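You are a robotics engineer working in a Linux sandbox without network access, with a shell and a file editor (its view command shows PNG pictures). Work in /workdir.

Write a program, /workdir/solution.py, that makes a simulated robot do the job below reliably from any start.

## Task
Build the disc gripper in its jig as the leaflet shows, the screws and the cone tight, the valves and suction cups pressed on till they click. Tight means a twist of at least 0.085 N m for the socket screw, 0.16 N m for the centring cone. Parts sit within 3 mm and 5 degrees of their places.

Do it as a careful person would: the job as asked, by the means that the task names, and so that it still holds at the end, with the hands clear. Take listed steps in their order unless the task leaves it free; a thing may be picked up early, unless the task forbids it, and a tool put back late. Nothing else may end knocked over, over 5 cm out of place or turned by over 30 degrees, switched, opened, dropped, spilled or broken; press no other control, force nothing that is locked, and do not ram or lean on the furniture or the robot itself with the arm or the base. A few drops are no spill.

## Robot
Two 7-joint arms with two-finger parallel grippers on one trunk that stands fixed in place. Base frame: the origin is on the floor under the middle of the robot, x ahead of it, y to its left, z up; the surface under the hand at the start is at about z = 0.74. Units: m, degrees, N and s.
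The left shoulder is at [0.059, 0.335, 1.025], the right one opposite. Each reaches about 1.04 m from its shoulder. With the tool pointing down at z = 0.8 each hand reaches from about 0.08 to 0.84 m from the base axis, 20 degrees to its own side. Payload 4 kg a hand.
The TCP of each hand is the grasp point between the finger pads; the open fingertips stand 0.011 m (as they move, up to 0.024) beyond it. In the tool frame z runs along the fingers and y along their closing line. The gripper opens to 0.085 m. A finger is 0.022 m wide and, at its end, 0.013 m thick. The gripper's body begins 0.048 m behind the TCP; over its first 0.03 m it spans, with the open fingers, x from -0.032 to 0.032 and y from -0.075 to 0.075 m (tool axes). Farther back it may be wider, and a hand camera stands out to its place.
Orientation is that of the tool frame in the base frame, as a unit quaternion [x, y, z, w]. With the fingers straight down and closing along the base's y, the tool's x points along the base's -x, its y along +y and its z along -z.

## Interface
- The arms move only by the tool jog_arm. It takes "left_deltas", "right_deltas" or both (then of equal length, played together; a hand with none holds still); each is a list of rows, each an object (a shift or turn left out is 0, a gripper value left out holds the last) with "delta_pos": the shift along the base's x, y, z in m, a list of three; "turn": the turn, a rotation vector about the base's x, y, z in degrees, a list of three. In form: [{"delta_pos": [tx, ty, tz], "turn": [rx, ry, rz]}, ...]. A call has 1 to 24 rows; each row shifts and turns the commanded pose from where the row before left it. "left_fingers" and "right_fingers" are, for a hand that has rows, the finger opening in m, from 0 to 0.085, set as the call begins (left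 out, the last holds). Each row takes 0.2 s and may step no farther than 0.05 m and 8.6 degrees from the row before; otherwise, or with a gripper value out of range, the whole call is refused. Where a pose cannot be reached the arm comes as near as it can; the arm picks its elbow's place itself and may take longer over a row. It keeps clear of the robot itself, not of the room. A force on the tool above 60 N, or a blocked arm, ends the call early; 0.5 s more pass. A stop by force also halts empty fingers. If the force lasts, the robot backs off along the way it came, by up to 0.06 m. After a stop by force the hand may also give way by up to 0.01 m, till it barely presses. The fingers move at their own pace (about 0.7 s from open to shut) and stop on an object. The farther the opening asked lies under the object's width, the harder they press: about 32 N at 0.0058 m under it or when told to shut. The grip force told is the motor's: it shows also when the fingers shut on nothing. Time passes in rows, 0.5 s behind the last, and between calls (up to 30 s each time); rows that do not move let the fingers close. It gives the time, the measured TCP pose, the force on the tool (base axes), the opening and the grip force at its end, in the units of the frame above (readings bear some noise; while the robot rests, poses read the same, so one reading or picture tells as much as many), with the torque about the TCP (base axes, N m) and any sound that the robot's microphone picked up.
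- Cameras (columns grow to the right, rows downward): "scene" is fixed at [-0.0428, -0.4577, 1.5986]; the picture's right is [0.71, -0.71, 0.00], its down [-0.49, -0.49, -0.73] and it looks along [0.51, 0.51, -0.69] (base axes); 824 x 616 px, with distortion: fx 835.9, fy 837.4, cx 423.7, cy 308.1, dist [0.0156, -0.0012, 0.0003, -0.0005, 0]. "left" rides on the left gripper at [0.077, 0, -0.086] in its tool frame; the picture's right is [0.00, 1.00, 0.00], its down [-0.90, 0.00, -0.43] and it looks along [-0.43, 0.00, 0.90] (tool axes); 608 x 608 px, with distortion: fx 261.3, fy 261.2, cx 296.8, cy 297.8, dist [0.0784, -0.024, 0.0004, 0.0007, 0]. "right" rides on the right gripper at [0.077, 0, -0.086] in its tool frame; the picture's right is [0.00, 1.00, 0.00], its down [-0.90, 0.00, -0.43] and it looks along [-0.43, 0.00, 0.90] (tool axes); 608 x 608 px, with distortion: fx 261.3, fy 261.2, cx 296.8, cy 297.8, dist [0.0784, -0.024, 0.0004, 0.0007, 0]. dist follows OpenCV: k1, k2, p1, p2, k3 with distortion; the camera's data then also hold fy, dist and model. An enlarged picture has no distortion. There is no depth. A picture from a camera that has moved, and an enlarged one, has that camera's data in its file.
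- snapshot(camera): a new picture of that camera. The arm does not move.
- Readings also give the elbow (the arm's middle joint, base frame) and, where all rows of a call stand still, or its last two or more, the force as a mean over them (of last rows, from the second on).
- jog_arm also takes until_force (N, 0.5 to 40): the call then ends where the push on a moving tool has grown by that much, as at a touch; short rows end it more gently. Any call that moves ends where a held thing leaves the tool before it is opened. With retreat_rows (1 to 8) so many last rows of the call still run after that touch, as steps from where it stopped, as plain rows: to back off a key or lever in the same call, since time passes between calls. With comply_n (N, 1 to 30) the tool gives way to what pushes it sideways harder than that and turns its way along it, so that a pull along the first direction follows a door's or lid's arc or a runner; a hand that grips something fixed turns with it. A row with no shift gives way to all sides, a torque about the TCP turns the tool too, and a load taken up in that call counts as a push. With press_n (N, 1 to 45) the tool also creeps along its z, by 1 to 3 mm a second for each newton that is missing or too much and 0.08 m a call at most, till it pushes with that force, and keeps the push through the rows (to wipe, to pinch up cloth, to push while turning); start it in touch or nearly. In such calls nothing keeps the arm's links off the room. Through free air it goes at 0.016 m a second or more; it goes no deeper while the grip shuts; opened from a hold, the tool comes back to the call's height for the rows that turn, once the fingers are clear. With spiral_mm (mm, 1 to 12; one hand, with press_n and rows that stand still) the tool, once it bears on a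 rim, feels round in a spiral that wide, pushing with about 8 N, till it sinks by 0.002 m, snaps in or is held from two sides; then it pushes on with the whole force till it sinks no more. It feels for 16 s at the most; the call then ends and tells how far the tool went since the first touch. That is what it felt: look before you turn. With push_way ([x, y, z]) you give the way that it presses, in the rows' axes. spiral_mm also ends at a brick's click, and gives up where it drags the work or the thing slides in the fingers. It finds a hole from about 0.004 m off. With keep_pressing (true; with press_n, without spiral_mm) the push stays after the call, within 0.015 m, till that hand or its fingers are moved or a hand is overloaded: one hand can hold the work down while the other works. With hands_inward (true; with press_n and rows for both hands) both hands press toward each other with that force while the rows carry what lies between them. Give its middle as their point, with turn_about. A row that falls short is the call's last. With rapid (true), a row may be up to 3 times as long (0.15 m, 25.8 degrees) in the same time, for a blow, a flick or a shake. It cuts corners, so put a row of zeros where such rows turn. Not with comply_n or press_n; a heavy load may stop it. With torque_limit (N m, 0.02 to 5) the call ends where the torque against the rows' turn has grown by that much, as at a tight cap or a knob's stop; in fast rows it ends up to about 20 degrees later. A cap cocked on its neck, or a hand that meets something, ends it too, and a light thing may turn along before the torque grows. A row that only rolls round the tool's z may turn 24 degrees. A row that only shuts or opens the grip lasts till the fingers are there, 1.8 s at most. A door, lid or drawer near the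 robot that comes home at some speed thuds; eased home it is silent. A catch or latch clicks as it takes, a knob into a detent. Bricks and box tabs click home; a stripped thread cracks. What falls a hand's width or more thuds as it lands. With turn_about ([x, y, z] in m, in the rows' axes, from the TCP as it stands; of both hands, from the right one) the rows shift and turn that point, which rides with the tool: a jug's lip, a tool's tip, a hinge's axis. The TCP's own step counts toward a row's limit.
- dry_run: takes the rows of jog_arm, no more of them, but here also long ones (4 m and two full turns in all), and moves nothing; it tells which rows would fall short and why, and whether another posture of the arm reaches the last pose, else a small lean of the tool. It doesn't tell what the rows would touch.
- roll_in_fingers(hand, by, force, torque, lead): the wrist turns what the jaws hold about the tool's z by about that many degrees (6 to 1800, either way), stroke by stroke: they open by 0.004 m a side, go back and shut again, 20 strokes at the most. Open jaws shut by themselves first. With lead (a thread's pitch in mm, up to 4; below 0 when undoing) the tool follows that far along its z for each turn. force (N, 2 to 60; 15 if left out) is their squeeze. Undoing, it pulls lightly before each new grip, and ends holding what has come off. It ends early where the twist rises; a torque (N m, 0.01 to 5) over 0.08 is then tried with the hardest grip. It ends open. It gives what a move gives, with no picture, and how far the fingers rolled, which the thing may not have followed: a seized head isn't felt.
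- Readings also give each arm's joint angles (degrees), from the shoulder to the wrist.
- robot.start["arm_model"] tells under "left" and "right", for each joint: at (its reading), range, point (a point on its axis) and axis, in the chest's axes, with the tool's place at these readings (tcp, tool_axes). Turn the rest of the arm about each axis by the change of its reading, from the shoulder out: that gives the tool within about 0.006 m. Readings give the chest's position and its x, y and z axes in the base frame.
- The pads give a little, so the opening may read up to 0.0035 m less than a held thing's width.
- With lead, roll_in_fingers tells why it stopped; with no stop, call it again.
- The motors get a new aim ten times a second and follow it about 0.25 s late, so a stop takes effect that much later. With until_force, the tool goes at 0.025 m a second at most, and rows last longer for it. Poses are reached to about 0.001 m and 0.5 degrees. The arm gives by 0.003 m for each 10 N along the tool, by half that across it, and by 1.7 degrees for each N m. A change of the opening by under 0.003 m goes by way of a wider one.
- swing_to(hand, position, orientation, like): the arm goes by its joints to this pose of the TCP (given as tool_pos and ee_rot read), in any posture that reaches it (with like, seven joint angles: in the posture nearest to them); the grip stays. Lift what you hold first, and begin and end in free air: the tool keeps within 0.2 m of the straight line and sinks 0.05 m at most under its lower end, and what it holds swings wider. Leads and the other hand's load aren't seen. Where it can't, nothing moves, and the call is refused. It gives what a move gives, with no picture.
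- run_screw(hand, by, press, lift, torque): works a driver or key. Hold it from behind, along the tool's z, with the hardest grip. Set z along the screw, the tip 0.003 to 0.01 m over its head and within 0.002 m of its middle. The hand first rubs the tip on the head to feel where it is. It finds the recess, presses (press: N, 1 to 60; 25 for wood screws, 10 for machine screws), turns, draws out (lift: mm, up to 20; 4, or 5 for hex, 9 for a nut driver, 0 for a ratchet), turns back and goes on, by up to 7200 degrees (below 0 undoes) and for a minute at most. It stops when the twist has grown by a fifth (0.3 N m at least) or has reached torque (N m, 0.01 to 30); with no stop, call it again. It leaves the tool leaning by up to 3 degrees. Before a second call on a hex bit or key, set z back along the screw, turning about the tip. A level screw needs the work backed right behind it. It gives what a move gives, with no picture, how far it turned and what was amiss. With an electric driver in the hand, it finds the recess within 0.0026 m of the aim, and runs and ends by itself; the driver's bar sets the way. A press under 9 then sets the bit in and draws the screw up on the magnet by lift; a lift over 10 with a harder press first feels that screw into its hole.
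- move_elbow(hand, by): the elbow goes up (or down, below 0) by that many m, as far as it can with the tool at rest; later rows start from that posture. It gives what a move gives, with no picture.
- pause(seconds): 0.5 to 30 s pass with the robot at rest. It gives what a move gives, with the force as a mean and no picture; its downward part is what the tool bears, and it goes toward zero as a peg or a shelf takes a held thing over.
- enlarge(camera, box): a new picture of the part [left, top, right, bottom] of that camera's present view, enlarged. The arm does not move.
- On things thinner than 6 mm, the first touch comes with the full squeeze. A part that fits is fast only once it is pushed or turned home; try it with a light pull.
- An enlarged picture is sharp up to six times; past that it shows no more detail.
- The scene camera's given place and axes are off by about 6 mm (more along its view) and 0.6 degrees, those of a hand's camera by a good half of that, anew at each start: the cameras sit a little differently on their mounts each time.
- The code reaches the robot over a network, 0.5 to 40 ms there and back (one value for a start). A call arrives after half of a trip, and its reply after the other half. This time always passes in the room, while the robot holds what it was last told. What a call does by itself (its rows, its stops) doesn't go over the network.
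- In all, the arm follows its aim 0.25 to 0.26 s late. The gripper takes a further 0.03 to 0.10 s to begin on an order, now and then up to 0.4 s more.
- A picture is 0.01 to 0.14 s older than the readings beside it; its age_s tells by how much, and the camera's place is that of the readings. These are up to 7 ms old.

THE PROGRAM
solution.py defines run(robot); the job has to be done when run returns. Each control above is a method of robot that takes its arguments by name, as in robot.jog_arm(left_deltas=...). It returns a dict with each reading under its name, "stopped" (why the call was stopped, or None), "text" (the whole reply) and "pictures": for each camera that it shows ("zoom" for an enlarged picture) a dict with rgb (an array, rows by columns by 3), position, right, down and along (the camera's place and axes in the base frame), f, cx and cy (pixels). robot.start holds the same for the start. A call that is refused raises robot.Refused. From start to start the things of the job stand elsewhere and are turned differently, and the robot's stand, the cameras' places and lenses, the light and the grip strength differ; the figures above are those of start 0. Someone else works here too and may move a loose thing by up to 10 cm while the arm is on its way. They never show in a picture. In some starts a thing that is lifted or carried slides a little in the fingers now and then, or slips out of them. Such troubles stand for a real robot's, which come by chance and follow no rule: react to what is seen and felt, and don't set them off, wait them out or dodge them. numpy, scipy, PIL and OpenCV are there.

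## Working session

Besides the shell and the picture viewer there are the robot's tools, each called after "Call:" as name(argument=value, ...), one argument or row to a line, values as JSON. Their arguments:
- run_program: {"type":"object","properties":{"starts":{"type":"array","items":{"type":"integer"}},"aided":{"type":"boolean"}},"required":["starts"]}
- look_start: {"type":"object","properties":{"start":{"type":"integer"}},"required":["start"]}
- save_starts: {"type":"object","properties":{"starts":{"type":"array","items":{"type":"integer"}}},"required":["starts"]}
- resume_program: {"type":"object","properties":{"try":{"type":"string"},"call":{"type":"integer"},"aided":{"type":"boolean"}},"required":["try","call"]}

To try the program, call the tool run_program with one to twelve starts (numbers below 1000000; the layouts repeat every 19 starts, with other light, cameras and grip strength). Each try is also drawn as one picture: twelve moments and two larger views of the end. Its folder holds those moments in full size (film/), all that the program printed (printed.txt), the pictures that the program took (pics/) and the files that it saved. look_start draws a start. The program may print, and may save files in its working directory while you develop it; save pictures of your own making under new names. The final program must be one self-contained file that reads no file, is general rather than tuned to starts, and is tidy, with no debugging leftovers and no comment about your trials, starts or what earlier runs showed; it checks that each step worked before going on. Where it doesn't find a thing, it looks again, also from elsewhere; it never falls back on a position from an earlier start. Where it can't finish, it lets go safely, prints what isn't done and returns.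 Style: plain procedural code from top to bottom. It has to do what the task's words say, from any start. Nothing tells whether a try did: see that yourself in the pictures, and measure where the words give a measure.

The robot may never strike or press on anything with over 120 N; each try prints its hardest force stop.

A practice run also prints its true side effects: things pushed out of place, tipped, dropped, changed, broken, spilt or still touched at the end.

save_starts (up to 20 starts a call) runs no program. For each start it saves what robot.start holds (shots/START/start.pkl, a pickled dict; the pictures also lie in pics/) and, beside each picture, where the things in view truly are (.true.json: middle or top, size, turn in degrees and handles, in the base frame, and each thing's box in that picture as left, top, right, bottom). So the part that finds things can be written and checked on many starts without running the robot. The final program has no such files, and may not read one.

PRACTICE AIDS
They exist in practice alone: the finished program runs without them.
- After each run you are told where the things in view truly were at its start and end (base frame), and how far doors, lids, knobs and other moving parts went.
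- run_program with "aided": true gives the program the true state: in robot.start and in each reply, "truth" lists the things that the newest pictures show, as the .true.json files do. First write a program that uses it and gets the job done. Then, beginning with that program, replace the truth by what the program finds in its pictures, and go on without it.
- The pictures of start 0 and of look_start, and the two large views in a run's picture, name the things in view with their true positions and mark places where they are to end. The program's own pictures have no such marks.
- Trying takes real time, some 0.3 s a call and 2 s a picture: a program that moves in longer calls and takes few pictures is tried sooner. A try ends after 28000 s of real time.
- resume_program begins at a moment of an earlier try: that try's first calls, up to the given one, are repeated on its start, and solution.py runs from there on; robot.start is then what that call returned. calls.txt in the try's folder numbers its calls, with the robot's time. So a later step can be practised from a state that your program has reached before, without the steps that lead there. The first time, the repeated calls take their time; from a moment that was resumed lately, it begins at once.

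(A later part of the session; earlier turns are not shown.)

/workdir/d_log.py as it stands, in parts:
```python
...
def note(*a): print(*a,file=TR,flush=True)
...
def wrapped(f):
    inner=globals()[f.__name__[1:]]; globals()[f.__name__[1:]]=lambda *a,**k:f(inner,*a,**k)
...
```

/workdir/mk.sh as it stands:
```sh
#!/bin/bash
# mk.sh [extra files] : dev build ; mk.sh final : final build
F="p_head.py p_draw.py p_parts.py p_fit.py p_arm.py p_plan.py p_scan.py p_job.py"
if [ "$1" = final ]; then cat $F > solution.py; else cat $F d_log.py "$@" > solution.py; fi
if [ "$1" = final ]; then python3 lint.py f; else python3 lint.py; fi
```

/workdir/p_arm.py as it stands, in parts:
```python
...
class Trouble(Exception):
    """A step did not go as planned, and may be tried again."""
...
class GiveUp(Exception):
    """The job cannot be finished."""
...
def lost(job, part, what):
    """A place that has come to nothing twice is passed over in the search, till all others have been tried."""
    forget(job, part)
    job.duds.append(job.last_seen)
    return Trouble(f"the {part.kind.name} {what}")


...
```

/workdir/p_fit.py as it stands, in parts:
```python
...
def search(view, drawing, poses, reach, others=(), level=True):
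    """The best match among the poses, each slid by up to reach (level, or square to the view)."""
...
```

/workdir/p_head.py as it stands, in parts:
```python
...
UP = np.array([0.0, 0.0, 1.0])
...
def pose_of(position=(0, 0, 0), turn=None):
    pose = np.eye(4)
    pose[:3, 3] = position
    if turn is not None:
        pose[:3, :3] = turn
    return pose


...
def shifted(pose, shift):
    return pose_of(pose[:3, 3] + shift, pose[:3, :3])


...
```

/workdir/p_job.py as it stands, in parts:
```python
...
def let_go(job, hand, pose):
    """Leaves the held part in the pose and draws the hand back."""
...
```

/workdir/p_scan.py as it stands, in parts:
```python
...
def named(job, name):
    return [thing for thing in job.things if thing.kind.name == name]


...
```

```bash
cd /workdir && sed -n 40,100p d_log.py | cut -c1-260; cut -c1-200 x_peck.py; cat tr.sh
```

```text
    note('  grip',n,keep('g '+n,LAST['view'],pose=LAST['pose'],kind=n,guess=p,opening=hand.opening),mm6(difference(hand.grip,p)),(LAST['pose'][:3,3]*1e3).round(1),round(LAST['share'],2),'' if r else 'UNSEEN'); return r
@wrapped
def _see_tip(inner,hand,view,reach):
    FITS.clear()
    try: return inner(hand,view,reach)
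    finally:
        p,s=max(FITS,key=lambda f:f[1]); note('  tip',keep('tip',view,pose=p,kind='key'),hand.grip[:3,3]*1e3,round(s,2))
@wrapped
def _aim_key(inner,job,hand,screw):
    p=screw.pose
    try: return inner(job,hand,screw)
    finally: note('  head',keep('head',LAST['view'],pose=screw.pose,kind='key'),mm6(difference(screw.pose,p)),(head_of(screw)*1e3).round(1),round(max(f[1] for f in FITS[-9:]),2))
@wrapped
def _take_stock(inner,job,hand,closely):
    b=list(job.things); t0=time.process_time(); LAST['first']=None; r=inner(job,hand,closely); f=lambda ts:[(t.kind.name,*(t.pose[:3,3]*1e3).round().astype(int).tolist(),round(lean_of(t.pose))) for t in ts]
    note('  scan',keep('scan',LAST['first'],things=[(t.kind.name,t.pose,t.mounted) for t in b],hand=hand.pose,opening=hand.opening),round(time.process_time()-t0,1),'+',f([t for t in job.things if t not in b]),'-',f([t for t in b if t not in job.things]),'cut',
@wrapped
def _fit_anyhow(inner,job,view,thing,levels):
    t0=time.process_time(); r=inner(job,view,thing,levels); p=r[0].pose; n=thing.kind.name
    note('  anyhow',n,keep('a '+n,view,pose=p,kind=n,guess=thing.pose,levels=levels,hands=[(h.pose,h.opening) for h in job.hands],things=[(t.kind.name,t.pose,t.mounted) for t in job.things if t is not thing]),(middle_of(r[0])*1e3).round(1),'tilt',round(lean_of
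@wrapped
def _best_hold(inner,job,part):
    t0=time.process_time(); r=inner(job,part); note('=h',part.kind.name,round(lean_of(part.pose)),r and (r.hand.side,round(float(r.room)*1e3,1),round(float(np.degrees(np.arcsin(r.grasp[2,0])))),'left',round(r.left),'w',round(r.width*1e3,1)),round(time.process_
@wrapped
def _far_wall(inner,g):
    r=inner(g); LOG.append(dict(tag='ground',ground=np.packbits(g),wall=r)); return r
@wrapped
def _plan(inner,job,parts,*a):
    t0=time.process_time(); r=inner(job,parts,*a); note('==',parts[0].kind.name,r and (r.hand.side,round(float(r.room)*1e3,1),round(float(r.room)*1e3,1),round(180-lean_of(r.grasp))),round(time.process_time()-t0,1)); return r
@wrapped
def _line_up(inner,*a):
    r=inner(*a); LAST['rel']=r[1]; return r
def depth(hand): note('  depth',mm6(difference(hand.pose,LAST['rel'])))
@wrapped
def _lower(inner,job,hand,rel):
    try: inner(job,hand,rel)
    finally: depth(hand)
@wrapped
def _press_home(inner,job,hand):
    try: inner(job,hand)
    finally: depth(hand)
Trouble.__init__=lambda s,m:(Exception.__init__(s,m),note('!! TROUBLE',m))[0]
@wrapped
def _calibrate(inner,job,h): r=inner(job,h); note('  calib',r,round(LAST['share'],2),mm6(difference(h.mount,CAMERA_MOUNT))); return r
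_run=run
def run(robot):
    try: _run(robot)
    finally: pickle.dump(LOG,open('log.pkl','wb'))

CK={}
def checkpoint(job,name):
    ix=lambda t:None if t is None else job.things.index(t)
    CK[name]=pickle.dumps(dict(NC=NC[0],wall=job.wall,ground=job.ground,things=[(t.kind.name,t.pose,t.level,t.mounted,t.racked,t.doubtful) for t in job.things],hands=[{**vars(h),'part':ix(h.part)} for h in job.hands])); note('CHECKPOINT',name,NC[0]); pickle.du
def restore(job):
    import base64,zlib
    d=pickle.loads(zlib.decompress(base64.b64decode(STATE))); NC[0]=d['NC']; job.wall,job.ground=d['wall'],d['ground']; job.things=[Thing(KINDS[a[0]],*a[1:]) for a in d['things']]
    job.hands=[SimpleNamespace(**{**h,'part':None if h['part'] is None else job.things[h['part']]}) for h in d['hands']]
@wrapped
def _tighten(inner,job,*a):
    if 'key' not in CK: checkpoint(job,'key')
    return inner(job,*a)
CNT={}
@wrapped
def _lower(inner,job,hand,rel):
    n=hand.part.kind.name; CNT[n]=CNT.get(n,0)+1
    if n in('spring','cup','valve') and CNT[n] in(1,3):
        off=np.r_[spokes(0.0025,np.random.default_rng(NC[0]).random()*360)[0],0]; note('  offset',off*1e3); rel=shifted(rel,off); move(job,hand,shifted(hand.pose,off))
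    return inner(job,hand,rel)
#!/bin/bash
# tr.sh RUN 'sed range' : compact trace
sed -n "$2p" runs/$1/trace.txt | sed -E "s/ e \[[^]]*\]//; s/ jog_ / /; s/ (J) \[([^]]*)\] E ([^ ]*)/${J:+ J[\2] E\3}/; s/'(left|right)_fingers': /f/; s/'//g; s/until_force: /uf/; s/  +/ /g; s/\[ /[/g; s/stopped in row [0-9]+ \((left|right) hand\): //; s/the commanded pose is now the measured one//; s/the (left|right) tool went since the first touch/went/" | if [ -z "$3" ]; then sed -E 's/ T \[[^]]*\]//'; else cat; fi | cut -c1-${W:-200}
```

```bash
cd /workdir && cat > x_caught.py <<'E'
MODE={'n':0,'base':None,'done':set()}
def mode(job):
    if MODE['base'] is None: MODE['base']=int(round(job.robot.start['left_tool_pos'][0]*1e4))
    k=sum(t.mounted for t in named(job,'screw'))
    return (None if k in MODE['done'] else (MODE['base']+k)%3),k
@wrapped
def _line_up(inner,job,hand,support,seats):
    seat,rel=inner(job,hand,support,seats)
    if hand.part.kind.name=='screw':
        m,k=mode(job)
        if m==0:
            MODE['done'].add(k); note('PROVOKE low aim'); print('provoke low aim')
            hand.grip=hand.grip@pose_of(UP*0.0065); rel=shifted(rel,-UP*0.0065); LAST['rel']=rel
    return seat,rel
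@wrapped
def _lower(inner,job,hand,rel):
    inner(job,hand,rel)
    if hand.part.kind.name=='screw':
        m,k=mode(job)
        if m==1:
            MODE['done'].add(k); note('PROVOKE slip'); print('provoke slip')
            raise lost(job,let_go(job,hand,rel@hand.grip),'has slipped from the fingers')
@wrapped
def _check_seated(inner,job,hand,part,support):
    inner(job,hand,part,support)
    if part.kind.name=='screw':
        m,k=mode(job)
        if m==2:
            MODE['done'].add(k); note('PROVOKE askew'); print('provoke askew')
            raise Trouble('the screw stands askew')
@wrapped
def _work_hangs_on(inner,job,hand,lift):
    r=inner(job,hand,lift); note('  HANGS',r); return r
def _tighten(inner,job,*a): raise GiveUp('test ends')
wrapped(_tighten)
E
./mk.sh x_caught.py | tail -3 && python3 -c "import solution; print('ok')"
```

```text
build ok
ok
```

Call:
run_program(
  starts=[137,138,131,132,133,134,135,136,140],
)

```text
start 137: the program ran to its end; ended at 536 s after 207 calls; force stops 0; side effects: none; picture: runs/047_start137/film.png
truly, at the start (base frame, m): wrist block middle [0.411, 0.078, 0.765], turned -28.0 degrees; cross plate middle [0.623, 0.282, 0.759], turned -56.0 degrees; coil spring middle [0.681, -0.062, 0.751], turned -60.0 degrees; coil spring middle [0.476, -0.1, 0.751], turned 105.0 degrees; coil spring middle [0.442, -0.216, 0.751], turned 129.0 degrees; coil spring middle [0.435, -0.14, 0.751], turned -48.0 degrees; socket screw middle [0.638, -0.12, 0.775], turned -90.0 degrees; socket screw middle [0.638, -0.16, 0.775], turned -90.0 degrees; centring cone middle [0.693, 0.039, 0.764], turned 132.0 degrees; red air valve middle [0.474, 0.321, 0.752], turned -25.0 degrees; red air valve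 middle [0.6, 0.415, 0.752], turned 132.0 degrees; red air valve middle [0.416, 0.254, 0.752], turned 92.0 degrees; red air valve middle [0.582, 0.152, 0.752], turned 89.0 degrees; suction cup middle [0.701, -0.208, 0.751], turned 1.0 degrees; suction cup middle [0.527, -0.234, 0.751], turned 34.0 degrees; suction cup middle [0.386, -0.185, 0.751], turned -137.0 degrees
truly, at the end (base frame, m): wrist block middle [0.518, 0.07, 0.79], turned -90.0 degrees; cross plate middle [0.518, 0.07, 0.822], turned -90.0 degrees; coil spring middle [0.681, -0.062, 0.751], turned -60.0 degrees; coil spring middle [0.476, -0.1, 0.751], turned 105.0 degrees; socket screw middle [0.518, 0.051, 0.811], turned -72.0 degrees; socket screw middle [0.519, 0.089, 0.811], turned 37.0 degrees; red air valve middle [0.474, 0.321, 0.752], turned -25.0 degrees; red air valve middle [0.6, 0.415, 0.752], turned 132.0 degrees; red air valve middle [0.416, 0.254, 0.752], turned 92.0 degrees; red air valve middle [0.582, 0.152, 0.752], turned 89.0 degrees; suction cup middle [0.701, -0.208, 0.751], turned 1.0 degrees; suction cup middle [0.386, -0.185, 0.751], turned -137.0 degrees; suction cup middle [0.415, -0.35, 0.751], turned 99.0 degrees; t-handle hex key middle [0.636, -0.225, 0.822], turned -90.0 degrees
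provoke slip
Trying again, as the screw has slipped from the fingers.
provoke askew
Trying again, as the screw stands askew.
Stopped, as test ends. Still to do: screw the plate down and put the key back; screw the cone on; press the valves on; set the springs on the posts; press the cups on.

start 138: the program ran to its end; ended at 577 s after 236 calls; force stops 0; side effects: none; picture: runs/047_start138/film.png
truly, at the start (base frame, m): wrist block middle [0.73, 0.129, 0.765], turned -156.0 degrees; cross plate middle [0.638, 0.529, 0.759], turned 73.0 degrees; coil spring middle [0.455, 0.158, 0.751], turned 55.0 degrees; coil spring middle [0.527, 0.037, 0.751], turned -4.0 degrees; coil spring middle [0.498, -0.03, 0.751], turned 139.0 degrees; coil spring middle [0.546, -0.03, 0.751], turned 108.0 degrees; socket screw middle [0.688, -0.07, 0.775], turned -90.0 degrees; socket screw middle [0.688, -0.11, 0.775], turned -90.0 degrees; centring cone middle [0.674, 0.265, 0.764], turned 103.0 degrees; red air valve middle [0.544, 0.336, 0.752], turned 94.0 degrees; red air valve middle [0.444, 0.443, 0.752], turned 40.0 degrees; red air valve middle [0.556, 0.254, 0.752], turned -82.0 degrees; red air valve middle [0.518, 0.1, 0.752], turned 116.0 degrees; suction cup middle [0.673, 0.048, 0.751], turned -25.0 degrees; suction cup middle [0.464, 0.115, 0.751], turned 129.0 degrees; suction cup middle [0.514, -0.232, 0.751], turned -125.0 degrees
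truly, at the end (base frame, m): wrist block middle [0.568, 0.12, 0.79], turned -90.0 degrees; cross plate middle [0.568, 0.12, 0.822], turned 90.0 degrees; coil spring middle [0.455, 0.158, 0.751], turned 55.0 degrees; coil spring middle [0.577, -0.107, 0.751], turned -96.0 degrees; coil spring middle [0.498, -0.03, 0.751], turned 139.0 degrees; coil spring middle [0.546, -0.03, 0.751], turned 108.0 degrees; socket screw middle [0.568, 0.101, 0.811], turned -6.0 degrees; socket screw middle [0.568, 0.139, 0.811], turned 80.0 degrees; centring cone middle [0.674, 0.265, 0.764], turned 103.0 degrees; red air valve middle [0.544, 0.336, 0.752], turned 94.0 degrees; red air valve middle [0.444, 0.443, 0.752], turned 40.0 degrees; red air valve middle [0.556, 0.254, 0.752], turned -82.0 degrees; red air valve middle [0.472, -0.157, 0.752], turned -34.0 degrees; suction cup middle [0.673, 0.048, 0.751], turned -25.0 degrees; suction cup middle [0.464, 0.115, 0.751], turned 129.0 degrees; suction cup middle [0.491, -0.078, 0.751], turned -86.0 degrees
provoke askew
Trying again, as the screw stands askew.
provoke low aim
Stopped, as test ends. Still to do: screw the plate down and put the key back; screw the cone on; press the valves on; set the springs on the posts; press the cups on.

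start 131: the program ran to its end; ended at 827 s after 328 calls; force stops 0; side effects: none; picture: runs/047_start131/film.png
truly, at the start (base frame, m): wrist block middle [0.392, 0.156, 0.765], turned -16.0 degrees; cross plate middle [0.535, 0.246, 0.759], turned -173.0 degrees; coil spring middle [0.402, 0.063, 0.751], turned -14.0 degrees; coil spring middle [0.469, -0.281, 0.751], turned 125.0 degrees; coil spring middle [0.471, -0.125, 0.751], turned 175.0 degrees; coil spring middle [0.585, -0.116, 0.751], turned 178.0 degrees; socket screw middle [0.638, -0.17, 0.775], turned -90.0 degrees; socket screw middle [0.638, -0.21, 0.775], turned -90.0 degrees; centring cone middle [0.481, 0.432, 0.764], turned 179.0 degrees; red air valve middle [0.636, 0.39, 0.752], turned -124.0 degrees; red air valve middle [0.563, 0.096, 0.752], turned 44.0 degrees; red air valve middle [0.612, 0.0, 0.752], turned -135.0 degrees; red air valve middle [0.642, 0.151, 0.752], turned 22.0 degrees; suction cup middle [0.5, 0.122, 0.751], turned -11.0 degrees; suction cup middle [0.418, -0.257, 0.751], turned 171.0 degrees; suction cup middle [0.467, -0.08, 0.751], turned 152.0 degrees
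truly, at the end (base frame, m): wrist block middle [0.518, 0.021, 0.79], turned -90.0 degrees; cross plate middle [0.518, 0.021, 0.822], turned -180.0 degrees; coil spring middle [0.402, 0.063, 0.751], turned -14.0 degrees; coil spring middle [0.469, -0.281, 0.751], turned 125.0 degrees; coil spring middle [0.471, -0.125, 0.751], turned 175.0 degrees; coil spring middle [0.585, -0.116, 0.751], turned 178.0 degrees; socket screw middle [0.518, 0.04, 0.811], turned 11.0 degrees; socket screw middle [0.518, 0.002, 0.811], turned 4.0 degrees; centring cone middle [0.481, 0.432, 0.764], turned 179.0 degrees; red air valve middle [0.636, 0.39, 0.752], turned -124.0 degrees; red air valve middle [0.415, -0.174, 0.752], turned 29.0 degrees; red air valve middle [0.612, 0.0, 0.752], turned -135.0 degrees; red air valve middle [0.642, 0.151, 0.752], turned 22.0 degrees; suction cup middle [0.5, 0.122, 0.751], turned -11.0 degrees; suction cup middle [0.418, -0.257, 0.751], turned 171.0 degrees; suction cup middle [0.427, 0.185, 0.751], turned -103.0 degrees
Trying again, as the plate has slipped from the fingers.
provoke askew
Trying again, as the screw stands askew.
Trying again, as the screw has slipped from the fingers.
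Trying again, as the screw lies where no hand can get at it.
provoke low aim
Stopped, as test ends. Still to do: screw the plate down and put the key back; screw the cone on; press the valves on; set the springs on the posts; press the cups on.

start 132: the program ran to its end; ended at 436 s after 177 calls; force stops 0; side effects: none; picture: runs/047_start132/film.png
truly, at the start (base frame, m): wrist block middle [0.428, -0.073, 0.765], turned -49.0 degrees; cross plate middle [0.525, 0.524, 0.759], turned -129.0 degrees; coil spring middle [0.405, -0.276, 0.751], turned -41.0 degrees; coil spring middle [0.417, 0.118, 0.751], turned -149.0 degrees; coil spring middle [0.558, -0.295, 0.751], turned 4.0 degrees; coil spring middle [0.532, -0.115, 0.751], turned -105.0 degrees; socket screw middle [0.638, -0.12, 0.775], turned -90.0 degrees; socket screw middle [0.638, -0.16, 0.775], turned -90.0 degrees; centring cone middle [0.488, 0.278, 0.764], turned 88.0 degrees; red air valve middle [0.581, 0.351, 0.752], turned -2.0 degrees; red air valve middle [0.432, 0.237, 0.752], turned 157.0 degrees; red air valve middle [0.592, 0.279, 0.752], turned -132.0 degrees; red air valve middle [0.657, 0.161, 0.752], turned -28.0 degrees; suction cup middle [0.608, -0.04, 0.751], turned 139.0 degrees; suction cup middle [0.432, -0.235, 0.751], turned 83.0 degrees; suction cup middle [0.513, -0.189, 0.751], turned 6.0 degrees
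truly, at the end (base frame, m): wrist block middle [0.518, 0.07, 0.79], turned -91.0 degrees; cross plate middle [0.518, 0.07, 0.822], turned 179.0 degrees; coil spring middle [0.405, -0.276, 0.751], turned -41.0 degrees; coil spring middle [0.417, 0.118, 0.751], turned -149.0 degrees; coil spring middle [0.558, -0.295, 0.751], turned 4.0 degrees; coil spring middle [0.532, -0.115, 0.751], turned -105.0 degrees; socket screw middle [0.518, 0.051, 0.811], turned -112.0 degrees; socket screw middle [0.518, 0.089, 0.811], turned 10.0 degrees; centring cone middle [0.488, 0.278, 0.764], turned 88.0 degrees; red air valve middle [0.581, 0.351, 0.752], turned -2.0 degrees; red air valve middle [0.432, 0.237, 0.752], turned 157.0 degrees; red air valve middle [0.592, 0.279, 0.752], turned -132.0 degrees; red air valve middle [0.657, 0.161, 0.752], turned -28.0 degrees; suction cup middle [0.608, -0.04, 0.751], turned 139.0 degrees; suction cup middle [0.432, -0.235, 0.751], turned 83.0 degrees; suction cup middle [0.513, -0.189, 0.751], turned 6.0 degrees
provoke low aim
provoke slip
Trying again, as the screw has slipped from the fingers.
Stopped, as test ends. Still to do: screw the plate down and put the key back; screw the cone on; press the valves on; set the springs on the posts; press the cups on.

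start 133: the program ran to its end; ended at 750 s after 304 calls; force stops 0; side effects: none; picture: runs/047_start133/film.png
truly, at the start (base frame, m): wrist block middle [0.47, 0.121, 0.765], turned -127.0 degrees; cross plate middle [0.603, 0.335, 0.759], turned -65.0 degrees; coil spring middle [0.561, -0.187, 0.751], turned -10.0 degrees; coil spring middle [0.35, -0.256, 0.751], turned -157.0 degrees; coil spring middle [0.601, -0.078, 0.751], turned 79.0 degrees; coil spring middle [0.649, -0.153, 0.751], turned -12.0 degrees; socket screw middle [0.588, -0.17, 0.775], turned -90.0 degrees; socket screw middle [0.588, -0.21, 0.775], turned -90.0 degrees; centring cone middle [0.421, 0.384, 0.764], turned 123.0 degrees; red air valve middle [0.547, 0.186, 0.752], turned 161.0 degrees; red air valve middle [0.389, 0.22, 0.752], turned 163.0 degrees; red air valve middle [0.372, 0.478, 0.752], turned -36.0 degrees; red air valve middle [0.58, -0.005, 0.752], turned -48.0 degrees; suction cup middle [0.593, 0.196, 0.751], turned -33.0 degrees; suction cup middle [0.651, -0.09, 0.751], turned 74.0 degrees; suction cup middle [0.62, 0.037, 0.751], turned 99.0 degrees
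truly, at the end (base frame, m): wrist block middle [0.468, 0.02, 0.79], turned -90.0 degrees; cross plate middle [0.468, 0.02, 0.822], turned -90.0 degrees; coil spring middle [0.561, -0.187, 0.751], turned -10.0 degrees; coil spring middle [0.35, -0.256, 0.751], turned -157.0 degrees; coil spring middle [0.601, -0.078, 0.751], turned 79.0 degrees; coil spring middle [0.649, -0.153, 0.751], turned -12.0 degrees; socket screw middle [0.468, 0.001, 0.811], turned 128.0 degrees; socket screw middle [0.468, 0.039, 0.811], turned -165.0 degrees; centring cone middle [0.421, 0.384, 0.764], turned 123.0 degrees; red air valve middle [0.547, 0.186, 0.752], turned 161.0 degrees; red air valve middle [0.389, 0.22, 0.752], turned 163.0 degrees; red air valve middle [0.372, 0.478, 0.752], turned -36.0 degrees; red air valve middle [0.58, -0.005, 0.752], turned -48.0 degrees; suction cup middle [0.593, 0.196, 0.751], turned -33.0 degrees; suction cup middle [0.651, -0.09, 0.751], turned 74.0 degrees; suction cup middle [0.62, 0.037, 0.751], turned 99.0 degrees
provoke slip
Trying again, as the screw has slipped from the fingers.
provoke askew
Trying again, as the screw stands askew.
Trying again, as the screw is not between the fingers.
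Stopped, as test ends. Still to do: screw the plate down and put the key back; screw the cone on; press the valves on; set the springs on the posts; press the cups on.

start 134: the program ran to its end; ended at 775 s after 365 calls; force stops 0; side effects: none; picture: runs/047_start134/film.png
truly, at the start (base frame, m): wrist block middle [0.541, 0.095, 0.765], turned -26.0 degrees; cross plate middle [0.559, 0.342, 0.759], turned -81.0 degrees; coil spring middle [0.652, -0.447, 0.751], turned -53.0 degrees; coil spring middle [0.523, -0.369, 0.751], turned -37.0 degrees; coil spring middle [0.611, -0.133, 0.751], turned -3.0 degrees; coil spring middle [0.523, -0.15, 0.751], turned 147.0 degrees; socket screw middle [0.688, -0.22, 0.775], turned -90.0 degrees; socket screw middle [0.688, -0.26, 0.775], turned -90.0 degrees; centring cone middle [0.715, 0.002, 0.764], turned 151.0 degrees; red air valve middle [0.463, 0.057, 0.752], turned 48.0 degrees; red air valve middle [0.45, 0.11, 0.752], turned -50.0 degrees; red air valve middle [0.611, 0.043, 0.752], turned -166.0 degrees; red air valve middle [0.686, 0.07, 0.752], turned 94.0 degrees; suction cup middle [0.591, -0.192, 0.751], turned -81.0 degrees; suction cup middle [0.471, -0.153, 0.751], turned 91.0 degrees; suction cup middle [0.656, -0.079, 0.751], turned 69.0 degrees
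truly, at the end (base frame, m): wrist block middle [0.568, -0.03, 0.79], turned -90.0 degrees; cross plate middle [0.568, -0.03, 0.822], turned -180.0 degrees; coil spring middle [0.652, -0.447, 0.751], turned -53.0 degrees; coil spring middle [0.523, -0.369, 0.751], turned -37.0 degrees; coil spring middle [0.611, -0.133, 0.751], turned -3.0 degrees; coil spring middle [0.523, -0.15, 0.751], turned 147.0 degrees; socket screw middle [0.568, -0.011, 0.811], turned -64.0 degrees; socket screw middle [0.568, -0.049, 0.811], turned 10.0 degrees; centring cone middle [0.715, 0.002, 0.764], turned 151.0 degrees; red air valve middle [0.463, 0.057, 0.752], turned 48.0 degrees; red air valve middle [0.45, 0.11, 0.752], turned -50.0 degrees; red air valve middle [0.457, -0.031, 0.752], turned 165.0 degrees; red air valve middle [0.686, 0.07, 0.752], turned 94.0 degrees; suction cup middle [0.591, -0.192, 0.751], turned -81.0 degrees; suction cup middle [0.471, -0.153, 0.751], turned 91.0 degrees; suction cup middle [0.475, 0.198, 0.751], turned -109.0 degrees
provoke askew
Trying again, as the screw stands askew.
provoke low aim
Trying again, as the screw finds no opening.
Stopped, as test ends. Still to do: screw the plate down and put the key back; screw the cone on; press the valves on; set the springs on the posts; press the cups on.

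start 135: the program ran to its end; ended at 775 s after 392 calls; force stops 0; side effects: none; picture: runs/047_start135/film.png
truly, at the start (base frame, m): wrist block middle [0.379, 0.034, 0.765], turned 84.0 degrees; cross plate middle [0.471, 0.168, 0.759], turned 1.0 degrees; coil spring middle [0.342, -0.072, 0.751], turned -77.0 degrees; coil spring middle [0.626, -0.078, 0.751], turned -41.0 degrees; coil spring middle [0.588, -0.197, 0.751], turned 79.0 degrees; coil spring middle [0.44, -0.533, 0.751], turned -53.0 degrees; socket screw middle [0.588, -0.32, 0.775], turned -90.0 degrees; socket screw middle [0.588, -0.36, 0.775], turned -90.0 degrees; centring cone middle [0.352, -0.211, 0.764], turned -59.0 degrees; red air valve middle [0.532, -0.032, 0.752], turned 64.0 degrees; red air valve middle [0.368, 0.279, 0.752], turned -144.0 degrees; red air valve middle [0.516, -0.09, 0.752], turned -133.0 degrees; red air valve middle [0.445, -0.005, 0.752], turned 37.0 degrees; suction cup middle [0.444, -0.244, 0.751], turned 89.0 degrees; suction cup middle [0.391, -0.401, 0.751], turned -94.0 degrees; suction cup middle [0.607, -0.142, 0.751], turned 140.0 degrees
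truly, at the end (base frame, m): wrist block middle [0.468, -0.13, 0.79], turned 91.0 degrees; cross plate middle [0.468, -0.13, 0.822], turned 2.0 degrees; coil spring middle [0.342, -0.072, 0.751], turned -77.0 degrees; coil spring middle [0.626, -0.078, 0.751], turned -41.0 degrees; coil spring middle [0.588, -0.197, 0.751], turned 79.0 degrees; coil spring middle [0.44, -0.533, 0.751], turned -53.0 degrees; socket screw middle [0.468, -0.111, 0.811], turned -48.0 degrees; socket screw middle [0.468, -0.149, 0.811], turned 131.0 degrees; centring cone middle [0.352, -0.211, 0.764], turned -59.0 degrees; red air valve middle [0.532, -0.032, 0.752], turned 64.0 degrees; red air valve middle [0.368, 0.279, 0.752], turned -144.0 degrees; red air valve middle [0.575, 0.041, 0.752], turned 77.0 degrees; red air valve middle [0.445, -0.005, 0.752], turned 37.0 degrees; suction cup middle [0.444, -0.244, 0.751], turned 89.0 degrees; suction cup middle [0.391, -0.401, 0.751], turned -94.0 degrees; suction cup middle [0.607, -0.142, 0.751], turned 140.0 degrees
provoke askew
Trying again, as the screw stands askew.
provoke low aim
Trying again, as the screw finds no opening.
Stopped, as test ends. Still to do: screw the plate down and put the key back; screw the cone on; press the valves on; set the springs on the posts; press the cups on.

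start 136: the program ran to its end; ended at 513 s after 197 calls; force stops 0; side effects: none; picture: runs/047_start136/film.png
truly, at the start (base frame, m): wrist block middle [0.636, -0.101, 0.765], turned 17.0 degrees; cross plate middle [0.611, 0.221, 0.759], turned 91.0 degrees; coil spring middle [0.727, -0.108, 0.751], turned -129.0 degrees; coil spring middle [0.634, -0.19, 0.751], turned -137.0 degrees; coil spring middle [0.62, -0.282, 0.751], turned 90.0 degrees; coil spring middle [0.518, -0.47, 0.751], turned 159.0 degrees; socket screw middle [0.688, -0.27, 0.775], turned -90.0 degrees; socket screw middle [0.688, -0.31, 0.775], turned -90.0 degrees; centring cone middle [0.545, -0.16, 0.764], turned 80.0 degrees; red air valve middle [0.505, 0.233, 0.752], turned -22.0 degrees; red air valve middle [0.613, 0.121, 0.752], turned 45.0 degrees; red air valve middle [0.461, 0.174, 0.752], turned 143.0 degrees; red air valve middle [0.469, 0.013, 0.752], turned 133.0 degrees; suction cup middle [0.509, -0.404, 0.751], turned -101.0 degrees; suction cup middle [0.496, -0.237, 0.751], turned 41.0 degrees; suction cup middle [0.6, 0.024, 0.751], turned 81.0 degrees
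truly, at the end (base frame, m): wrist block middle [0.568, -0.08, 0.79], turned 90.0 degrees; cross plate middle [0.568, -0.08, 0.822], turned 90.0 degrees; coil spring middle [0.727, -0.108, 0.751], turned -129.0 degrees; coil spring middle [0.634, -0.19, 0.751], turned -137.0 degrees; coil spring middle [0.62, -0.282, 0.751], turned 90.0 degrees; coil spring middle [0.518, -0.47, 0.751], turned 159.0 degrees; socket screw middle [0.568, -0.099, 0.811], turned -14.0 degrees; socket screw middle [0.568, -0.061, 0.811], turned 74.0 degrees; centring cone middle [0.545, -0.16, 0.764], turned 80.0 degrees; red air valve middle [0.505, 0.233, 0.752], turned -22.0 degrees; red air valve middle [0.613, 0.121, 0.752], turned 45.0 degrees; red air valve middle [0.461, 0.174, 0.752], turned 143.0 degrees; red air valve middle [0.469, 0.013, 0.752], turned 133.0 degrees; suction cup middle [0.509, -0.404, 0.751], turned -101.0 degrees; suction cup middle [0.496, -0.237, 0.751], turned 41.0 degrees; suction cup middle [0.6, 0.024, 0.751], turned 81.0 degrees
provoke askew
Trying again, as the screw stands askew.
provoke low aim
Trying again, as the screw does not go in.
Stopped, as test ends. Still to do: screw the plate down and put the key back; screw the cone on; press the valves on; set the springs on the posts; press the cups on.

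start 140: the program ran to its end; ended at 1106 s after 533 calls; force stops 0; side effects: none; picture: runs/047_start140/film.png
truly, at the start (base frame, m): wrist block middle [0.606, 0.345, 0.765], turned -121.0 degrees; cross plate middle [0.765, -0.036, 0.759], turned 1.0 degrees; coil spring middle [0.569, -0.184, 0.751], turned 152.0 degrees; coil spring middle [0.577, -0.503, 0.751], turned 171.0 degrees; coil spring middle [0.485, -0.054, 0.751], turned 125.0 degrees; coil spring middle [0.542, -0.133, 0.751], turned 138.0 degrees; socket screw middle [0.738, -0.27, 0.775], turned -90.0 degrees; socket screw middle [0.738, -0.31, 0.775], turned -90.0 degrees; centring cone middle [0.691, 0.101, 0.764], turned -142.0 degrees; red air valve middle [0.487, 0.237, 0.752], turned -90.0 degrees; red air valve middle [0.74, 0.094, 0.752], turned 5.0 degrees; red air valve middle [0.615, 0.098, 0.752], turned -98.0 degrees; red air valve middle [0.588, 0.264, 0.752], turned 24.0 degrees; suction cup middle [0.532, -0.293, 0.751], turned -23.0 degrees; suction cup middle [0.735, -0.199, 0.751], turned -128.0 degrees; suction cup middle [0.585, -0.406, 0.751], turned 30.0 degrees
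truly, at the end (base frame, m): wrist block middle [0.618, -0.08, 0.79], turned -90.0 degrees; cross plate middle [0.618, -0.08, 0.822], turned -90.0 degrees; coil spring middle [0.569, -0.184, 0.751], turned 152.0 degrees; coil spring middle [0.577, -0.503, 0.751], turned 171.0 degrees; coil spring middle [0.485, -0.054, 0.751], turned 125.0 degrees; coil spring middle [0.524, 0.036, 0.751], turned -72.0 degrees; socket screw middle [0.618, -0.099, 0.811], turned 112.0 degrees; socket screw middle [0.618, -0.061, 0.811], turned -120.0 degrees; centring cone middle [0.691, 0.101, 0.764], turned -142.0 degrees; red air valve middle [0.487, 0.237, 0.752], turned -90.0 degrees; red air valve middle [0.74, 0.094, 0.752], turned 5.0 degrees; red air valve middle [0.615, 0.098, 0.752], turned -98.0 degrees; red air valve middle [0.588, 0.264, 0.752], turned 24.0 degrees; suction cup middle [0.532, -0.293, 0.751], turned -23.0 degrees; suction cup middle [0.735, -0.199, 0.751], turned -128.0 degrees; suction cup middle [0.585, -0.406, 0.751], turned 30.0 degrees
Trying again, as the screw has slipped from the fingers.
provoke low aim
Trying again, as the screw finds no opening.
Trying again, as the screw is in the way of the fingers.
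Trying again, as the screw is in the way of the fingers.
Trying again, as the screw has slipped from the fingers.
Trying again, as the screw is not between the fingers.
provoke slip
Trying again, as the screw has slipped from the fingers.
Trying again, as the screw is in its thread already.
Stopped, as test ends. Still to do: screw the plate down and put the key back; screw the cone on; press the valves on; set the springs on the posts; press the cups on.
```

```bash
cd /workdir; python3 - <<'E'
import glob,re
import numpy as np
for d in sorted(glob.glob('runs/047_*')):
    L=open(d+'/trace.txt').readlines(); out=[]
    for i,l in enumerate(L):
        if l.startswith(('PROVOKE','!!')): out.append('\n   '+l.strip()[:50])
        if 'HANGS' in l:
            k=i-1 if 'False' in l else i-2
            f=re.search(r" F \[([-\d.]+), ([-\d.]+), ([-\d.]+)\]",L[k])
            z=re.search(r"\[ *([-\d.]+) +([-\d.]+) +([-\d.]+) *\]",L[k])
            out.append(f"{'H' if 'True' in l else ''}{float(z[3])-7:.0f}/{f[3]}")
        if 'depth' in l and 'screw' in ''.join(L[max(0,i-150):i]): out.append('D'+l.strip()[6:22])
        if 'calib' in l: out.append(l.strip()[11:])
    print(d[5:],' '.join(out))
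E
```

```text
047_start131 0.28 [ 0.2  3.2 -0.3 -0.  -0.3 -0.2] 0.19 [ 2.5 -0.2 -2.4 -0.2 -0.5 -0.1] D[ 0. -0. -4. -0. 
   !! TROUBLE the plate has slipped from the fingers D[ 0.  -0.  -0.3  D[ 1.  -0.3 -2.   
   PROVOKE askew 
   !! TROUBLE the screw stands askew 838/-0.2 D[ 1.6  1.7 -3.2  
   !! TROUBLE the screw has slipped from the fingers 
   !! TROUBLE the screw lies where no hand can get at 
   PROVOKE low aim 836/-1.1 846/-0.7 846/0.3 836/0.1 846/-0.1 846/-0.5 846/-0.1 846/0.2 846/0.6 847/-0.4 846/-0.2 847/-0.4 D[-0.5 -1.2  3.2 
047_start132 0.29 [ 4.2  2.3  0.2  0.2 -0.2  0.1] 0.32 [ 2.4 -2.9 -3.7  0.6  0.1  0.2] D[-0. -0. -4. -0. D[-0.  -0.   0.1  
   PROVOKE low aim 837/0.0 836/-0.1 H837/-4.5 H837/-4.8 D[-2.  -3.8  6.5  D[ 1.2  2.3 -2.   
   PROVOKE slip 
   !! TROUBLE the screw has slipped from the fingers 837/-0.7 D[ 0.6  0.2 -3.8 
047_start133 0.3 [-3.7  0.6  0.3  0.  -0.4 -0.2] 0.33 [ 2.2 -2.8 -6.8 -0.2 -0.  -0.4] D[-0.  0. -0.  0. D[ 0.   0.   0.6  D[ 0.1 -3.2 -1.3  
   PROVOKE slip 
   !! TROUBLE the screw has slipped from the fingers 836/0.0 845/0.3 845/0.7 845/-0.3 846/-0.2 845/-0.2 846/-0.3 846/0.1 846/0.0 846/0.6 845/0.6 D[-0.5  2.2 -2.8  D[ 0.5  0.  -0.7  
   PROVOKE askew 
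   !! TROUBLE the screw stands askew 837/0.4 
   !! TROUBLE the screw is not between the fingers D[-3.4  0.1 -1.7 
047_start134 0.37 [ 1.2  0.4  1.9 -0.2 -0.4 -0.4] 0.21 [-5.1 -1.5  6.5  0.1 -0.3  0.1] D[ 0. -0. -4. -0. D[-0.7  0.1  0.9  D[-0.1 -5.1 -0.6  
   PROVOKE askew 
   !! TROUBLE the screw stands askew 835/-1.0 D[ 2.  -1.4 -0.6  
   PROVOKE low aim 838/0.3 836/-0.3 847/-0.4 847/-1.2 846/-1.3 847/-1.0 837/-0.2 847/0.5 847/0.4 847/-0.2 846/-0.5 847/-1.2 847/0.1 847/0.1 847/-0.2 846/-0.4 847/0.7 837/0.1 838/-0.3 847/0.4 847/-0.2 847/0.1 847/0.3 846/0.8 847/-0.7 846/-0.5 847/0.8 846/0.1 847/-0.4 847/0.3 846/-0.4 848/0.1 846/0.0 848/0.3 837/0.1 839/0.2 836/0.2 
   !! TROUBLE the screw finds no opening D[ 3.4 -1.5 18.1  D[-2.2 -1.  -3.6 
047_start135 0.36 [ 0.7  1.6 -1.   0.2 -0.2  0.2] 0.28 [-0.6  0.8 -0.6  0.  -0.4 -0.3] D[-0.  -0.  -0.3  D[-0.   0.  -0.4  846/0.0 845/0.2 846/-0.5 846/-0.2 845/-0.6 845/-0.4 845/0.3 845/0.1 846/0.3 846/-0.2 846/0.0 846/0.9 D[-3.3  5.3 -3.5  
   PROVOKE askew 
   !! TROUBLE the screw stands askew 838/0.4 D[-2.3  5.4 -1.6  
   PROVOKE low aim 838/-0.4 837/-0.1 848/-0.5 848/0.0 848/0.7 848/-0.2 838/0.2 847/0.4 847/-0.7 847/-0.9 848/0.2 847/0.0 848/0.0 848/0.3 848/-0.2 848/0.4 848/-0.3 838/-0.8 838/-0.3 847/-0.1 848/0.9 848/-0.6 847/-0.7 847/-0.4 848/-0.4 847/-0.1 847/-0.3 848/-0.7 847/-1.4 847/-0.7 848/-0.2 848/0.7 847/0.9 848/-0.3 848/-0.6 848/1.0 838/0.4 
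   !! TROUBLE the screw finds no opening D[ 3.6 -1.4 18.7  D[ 1.3  1.2 -3.6 
047_start136 0.35 [-3.2 -0.8  6.6 -0.5 -0.   0.1] 0.32 [ 4.5 -1.1 -5.  -0.2 -0.6 -0.1] D[ 0.  0. -4. -0. D[-0.  -0.  -0.7  D[-2.9 -0.9 -2.4  
   PROVOKE askew 
   !! TROUBLE the screw stands askew 837/-0.3 D[-3.7 -3.3 -2.   
   PROVOKE low aim 838/0.1 841/-0.3 847/-0.4 838/0.8 
   !! TROUBLE the screw does not go in D[-2.4 -1.6 12.5  D[ 1.4  2.4 -3.7 
047_start137 0.26 [-1.6  3.7  4.6  0.4 -0.4 -0.1] 0.42 [ 2.7  5.9 -6.4 -0.3  0.1 -0.2] D[-0. -0. -4.  0. D[-0.  -0.   0.4  D[-3.1 -0.6  0.7  
   PROVOKE slip 
   !! TROUBLE the screw has slipped from the fingers 837/0.2 D[ 1.1 -2.1 -1.5  D[-0.2 -0.2 -0.8  
   PROVOKE askew 
   !! TROUBLE the screw stands askew 836/0.2 D[ 0.8  0.7 -1.6 
047_start138 0.35 [ 0.6 -0.4  0.8 -0.  -0.1  0. ] 0.35 [-3.6  0.5  3.7 -0.2 -0.2 -0.1] D[ 0.  -0.   0.8  D[-0.  -0.  -0.7  D[ 1.1 -0.3 -2.6  
   PROVOKE askew 
   !! TROUBLE the screw stands askew 838/-0.1 D[ 0.1 -1.2 -1.5  
   PROVOKE low aim 838/0.3 838/-0.5 837/-0.4 838/0.4 848/-0.8 848/-1.0 848/0.0 847/-0.5 847/-0.4 H837/-4.2 H837/-4.3 D[-1.6 -0.3  5.3 
047_start140 0.33 [ 2.3 -0.7  2.9 -0.  -0.3 -0.1] 0.31 [1.2 1.7 3.5 0.1 0.  0.3] D[ 0.  0. -4.  0. D[-0.  -0.   1.1  
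   !! TROUBLE the screw has slipped from the fingers 
   PROVOKE low aim 838/0.8 847/0.0 848/0.1 837/0.4 837/0.4 838/-0.7 848/-0.3 848/-0.2 847/-0.6 848/-0.2 847/-0.2 847/-0.2 848/-0.4 847/-0.8 848/-0.1 848/-0.2 837/-1.0 848/0.2 848/0.6 849/0.5 848/0.1 848/-0.3 848/0.7 847/-0.4 848/-0.1 847/0.2 847/0.1 848/0.4 848/-1.6 847/0.0 847/0.1 847/-0.4 847/-0.4 838/-0.8 847/0.1 847/-0.3 847/0.5 
   !! TROUBLE the screw finds no opening D[ 3.5 -1.9 18.4  
   !! TROUBLE the screw is in the way of the fingers 
   !! TROUBLE the screw is in the way of the fingers 
   !! TROUBLE the screw has slipped from the fingers 
   !! TROUBLE the screw is not between the fingers 847/-0.5 847/-0.5 847/-0.3 848/0.0 847/0.9 D[-0.8 -0.7  1.2  D[ 0.9  1.7 -0.3  
   PROVOKE slip 
   !! TROUBLE the screw has slipped from the fingers H837/-4.2 
   !! TROUBLE the screw is in its thread already
```

```bash
cd /workdir && ./mk.sh final | tail -3 && mkdir -p bak14 && cp p_*.py solution.py bak14/ && python3 -c "import solution; print('ok')" && grep -c "PROVOKE\|wrapped" solution.py; diff bak13/solution.py solution.py | head -120; md5sum solution.py
```

```text
unused: []
long: [] lines 2180
build ok
ok
0
685,686d684
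<     view = view_of(job, hand, transform(hand.pose, [0, 0, 0.003]), 0.029)
<     view["pose"] = CAMERA_MOUNT
688,692c686,697
<     depths = [pose_of(CAMERA_MOUNT[:3, 2] * depth * MM) for depth in range(-12, 13)]
<     seen, share = refine(view, pads, search(view, pads, depths, 0.009, level=False), [0.003] * 3 + [0.5] * 3)
<     if share > 0.8:
<         hand.mount = pose_of(turn=rotation([0, -0.12, 0])) @ inverse(seen) @ CAMERA_MOUNT
<     return share > 0.8
---
>     depths = [pose_of(CAMERA_MOUNT[:3, 2] * depth * MM) for depth in range(-21, 21)]
>     for radius in (0.029, 0.034, 0.04):
>         view = view_of(job, hand, transform(hand.pose, [0, 0, 0.003]), radius)
>         view["pose"] = CAMERA_MOUNT
>         guesses = [search(view, pads, band, 0.012, level=False) for band in np.split(np.array(depths), 14)]
>         seen, share = max((refine(view, pads, guess, [0.003] * 3 + [0.5] * 3) for guess in guesses),
>                           key=lambda fit: fit[1])
>         if share > 0.85:
>             hand.mount = pose_of(turn=rotation([0, -0.12, 0])) @ inverse(seen) @ CAMERA_MOUNT
>             return
>         move(job, hand, shifted(hand.pose, [0.03, 0, 0]))
>     raise GiveUp(f"the {hand.side} camera does not show its fingers as it should")
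1571a1577,1594
> def work_hangs_on(job, hand, lift):
>     """Lifts the hand a little. If the work's weight then hangs on it, it goes down again and tells so."""
>     move(job, hand, shifted(hand.pose, UP * lift), step=0.003, rest=3)
>     hangs = job.reply[hand.side + "_force"][2] < -2.7
>     if hangs:
>         move(job, hand, shifted(hand.pose, -UP * lift), step=0.002, rest=0)
>     return hangs
> 
> 
> def thread_has_taken(job, hand):
>     """Tries with a light pull whether the hand holds a screw that has caught its thread."""
>     return hand.part.kind.name == "screw" and work_hangs_on(job, hand, 0.007)
> 
> 
> def stands_at(part, pose):
>     return np.linalg.norm(part.pose[:3, 3] - pose[:3, 3]) < 0.01
> 
> 
1587a1611,1614
>     seats = [seat for seat in job.seats if stands_at(part, seat.pose)]
>     if seats and thread_has_taken(job, hand):
>         let_go(job, hand, seats[0].pose).mounted = True
>         raise Trouble("the screw is in its thread already")
1625c1652
<         if hand.pose[2, 3] - aim[2, 3] < kind.entry:
---
>         if hand.pose[2, 3] - aim[2, 3] < kind.entry or thread_has_taken(job, hand):
1643c1670
<     if miss[2] > kind.entry or np.linalg.norm(miss[:2]) > 0.008:
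---
>     if (miss[2] > kind.entry or np.linalg.norm(miss[:2]) > 0.008) and not thread_has_taken(job, hand):
1935,1936c1962
<         move(job, hand, shifted(hand.pose, UP * 0.01), step=0.003, rest=3)
<         if job.reply[hand.side + "_force"][2] > -2.7:
---
>         if not work_hangs_on(job, hand, 0.01):
1938d1963
<         move(job, hand, shifted(hand.pose, -UP * 0.01), step=0.002, rest=0)
1946c1971,1973
<     """Sets one part of this kind into one of the seats, which is then taken off the list."""
---
>     """Sets one part of this kind into one of the seats. Seats that are filled are taken off the list."""
>     mounted = [part for part in named(job, name) if part.mounted]
>     seats[:] = [seat for seat in seats if not any(stands_at(part, support.pose @ seat) for part in mounted)]
1947a1975,1976
>     if not seats:
>         return
6f2afac682670b5b16d29a9d8d4f174e  solution.py
```

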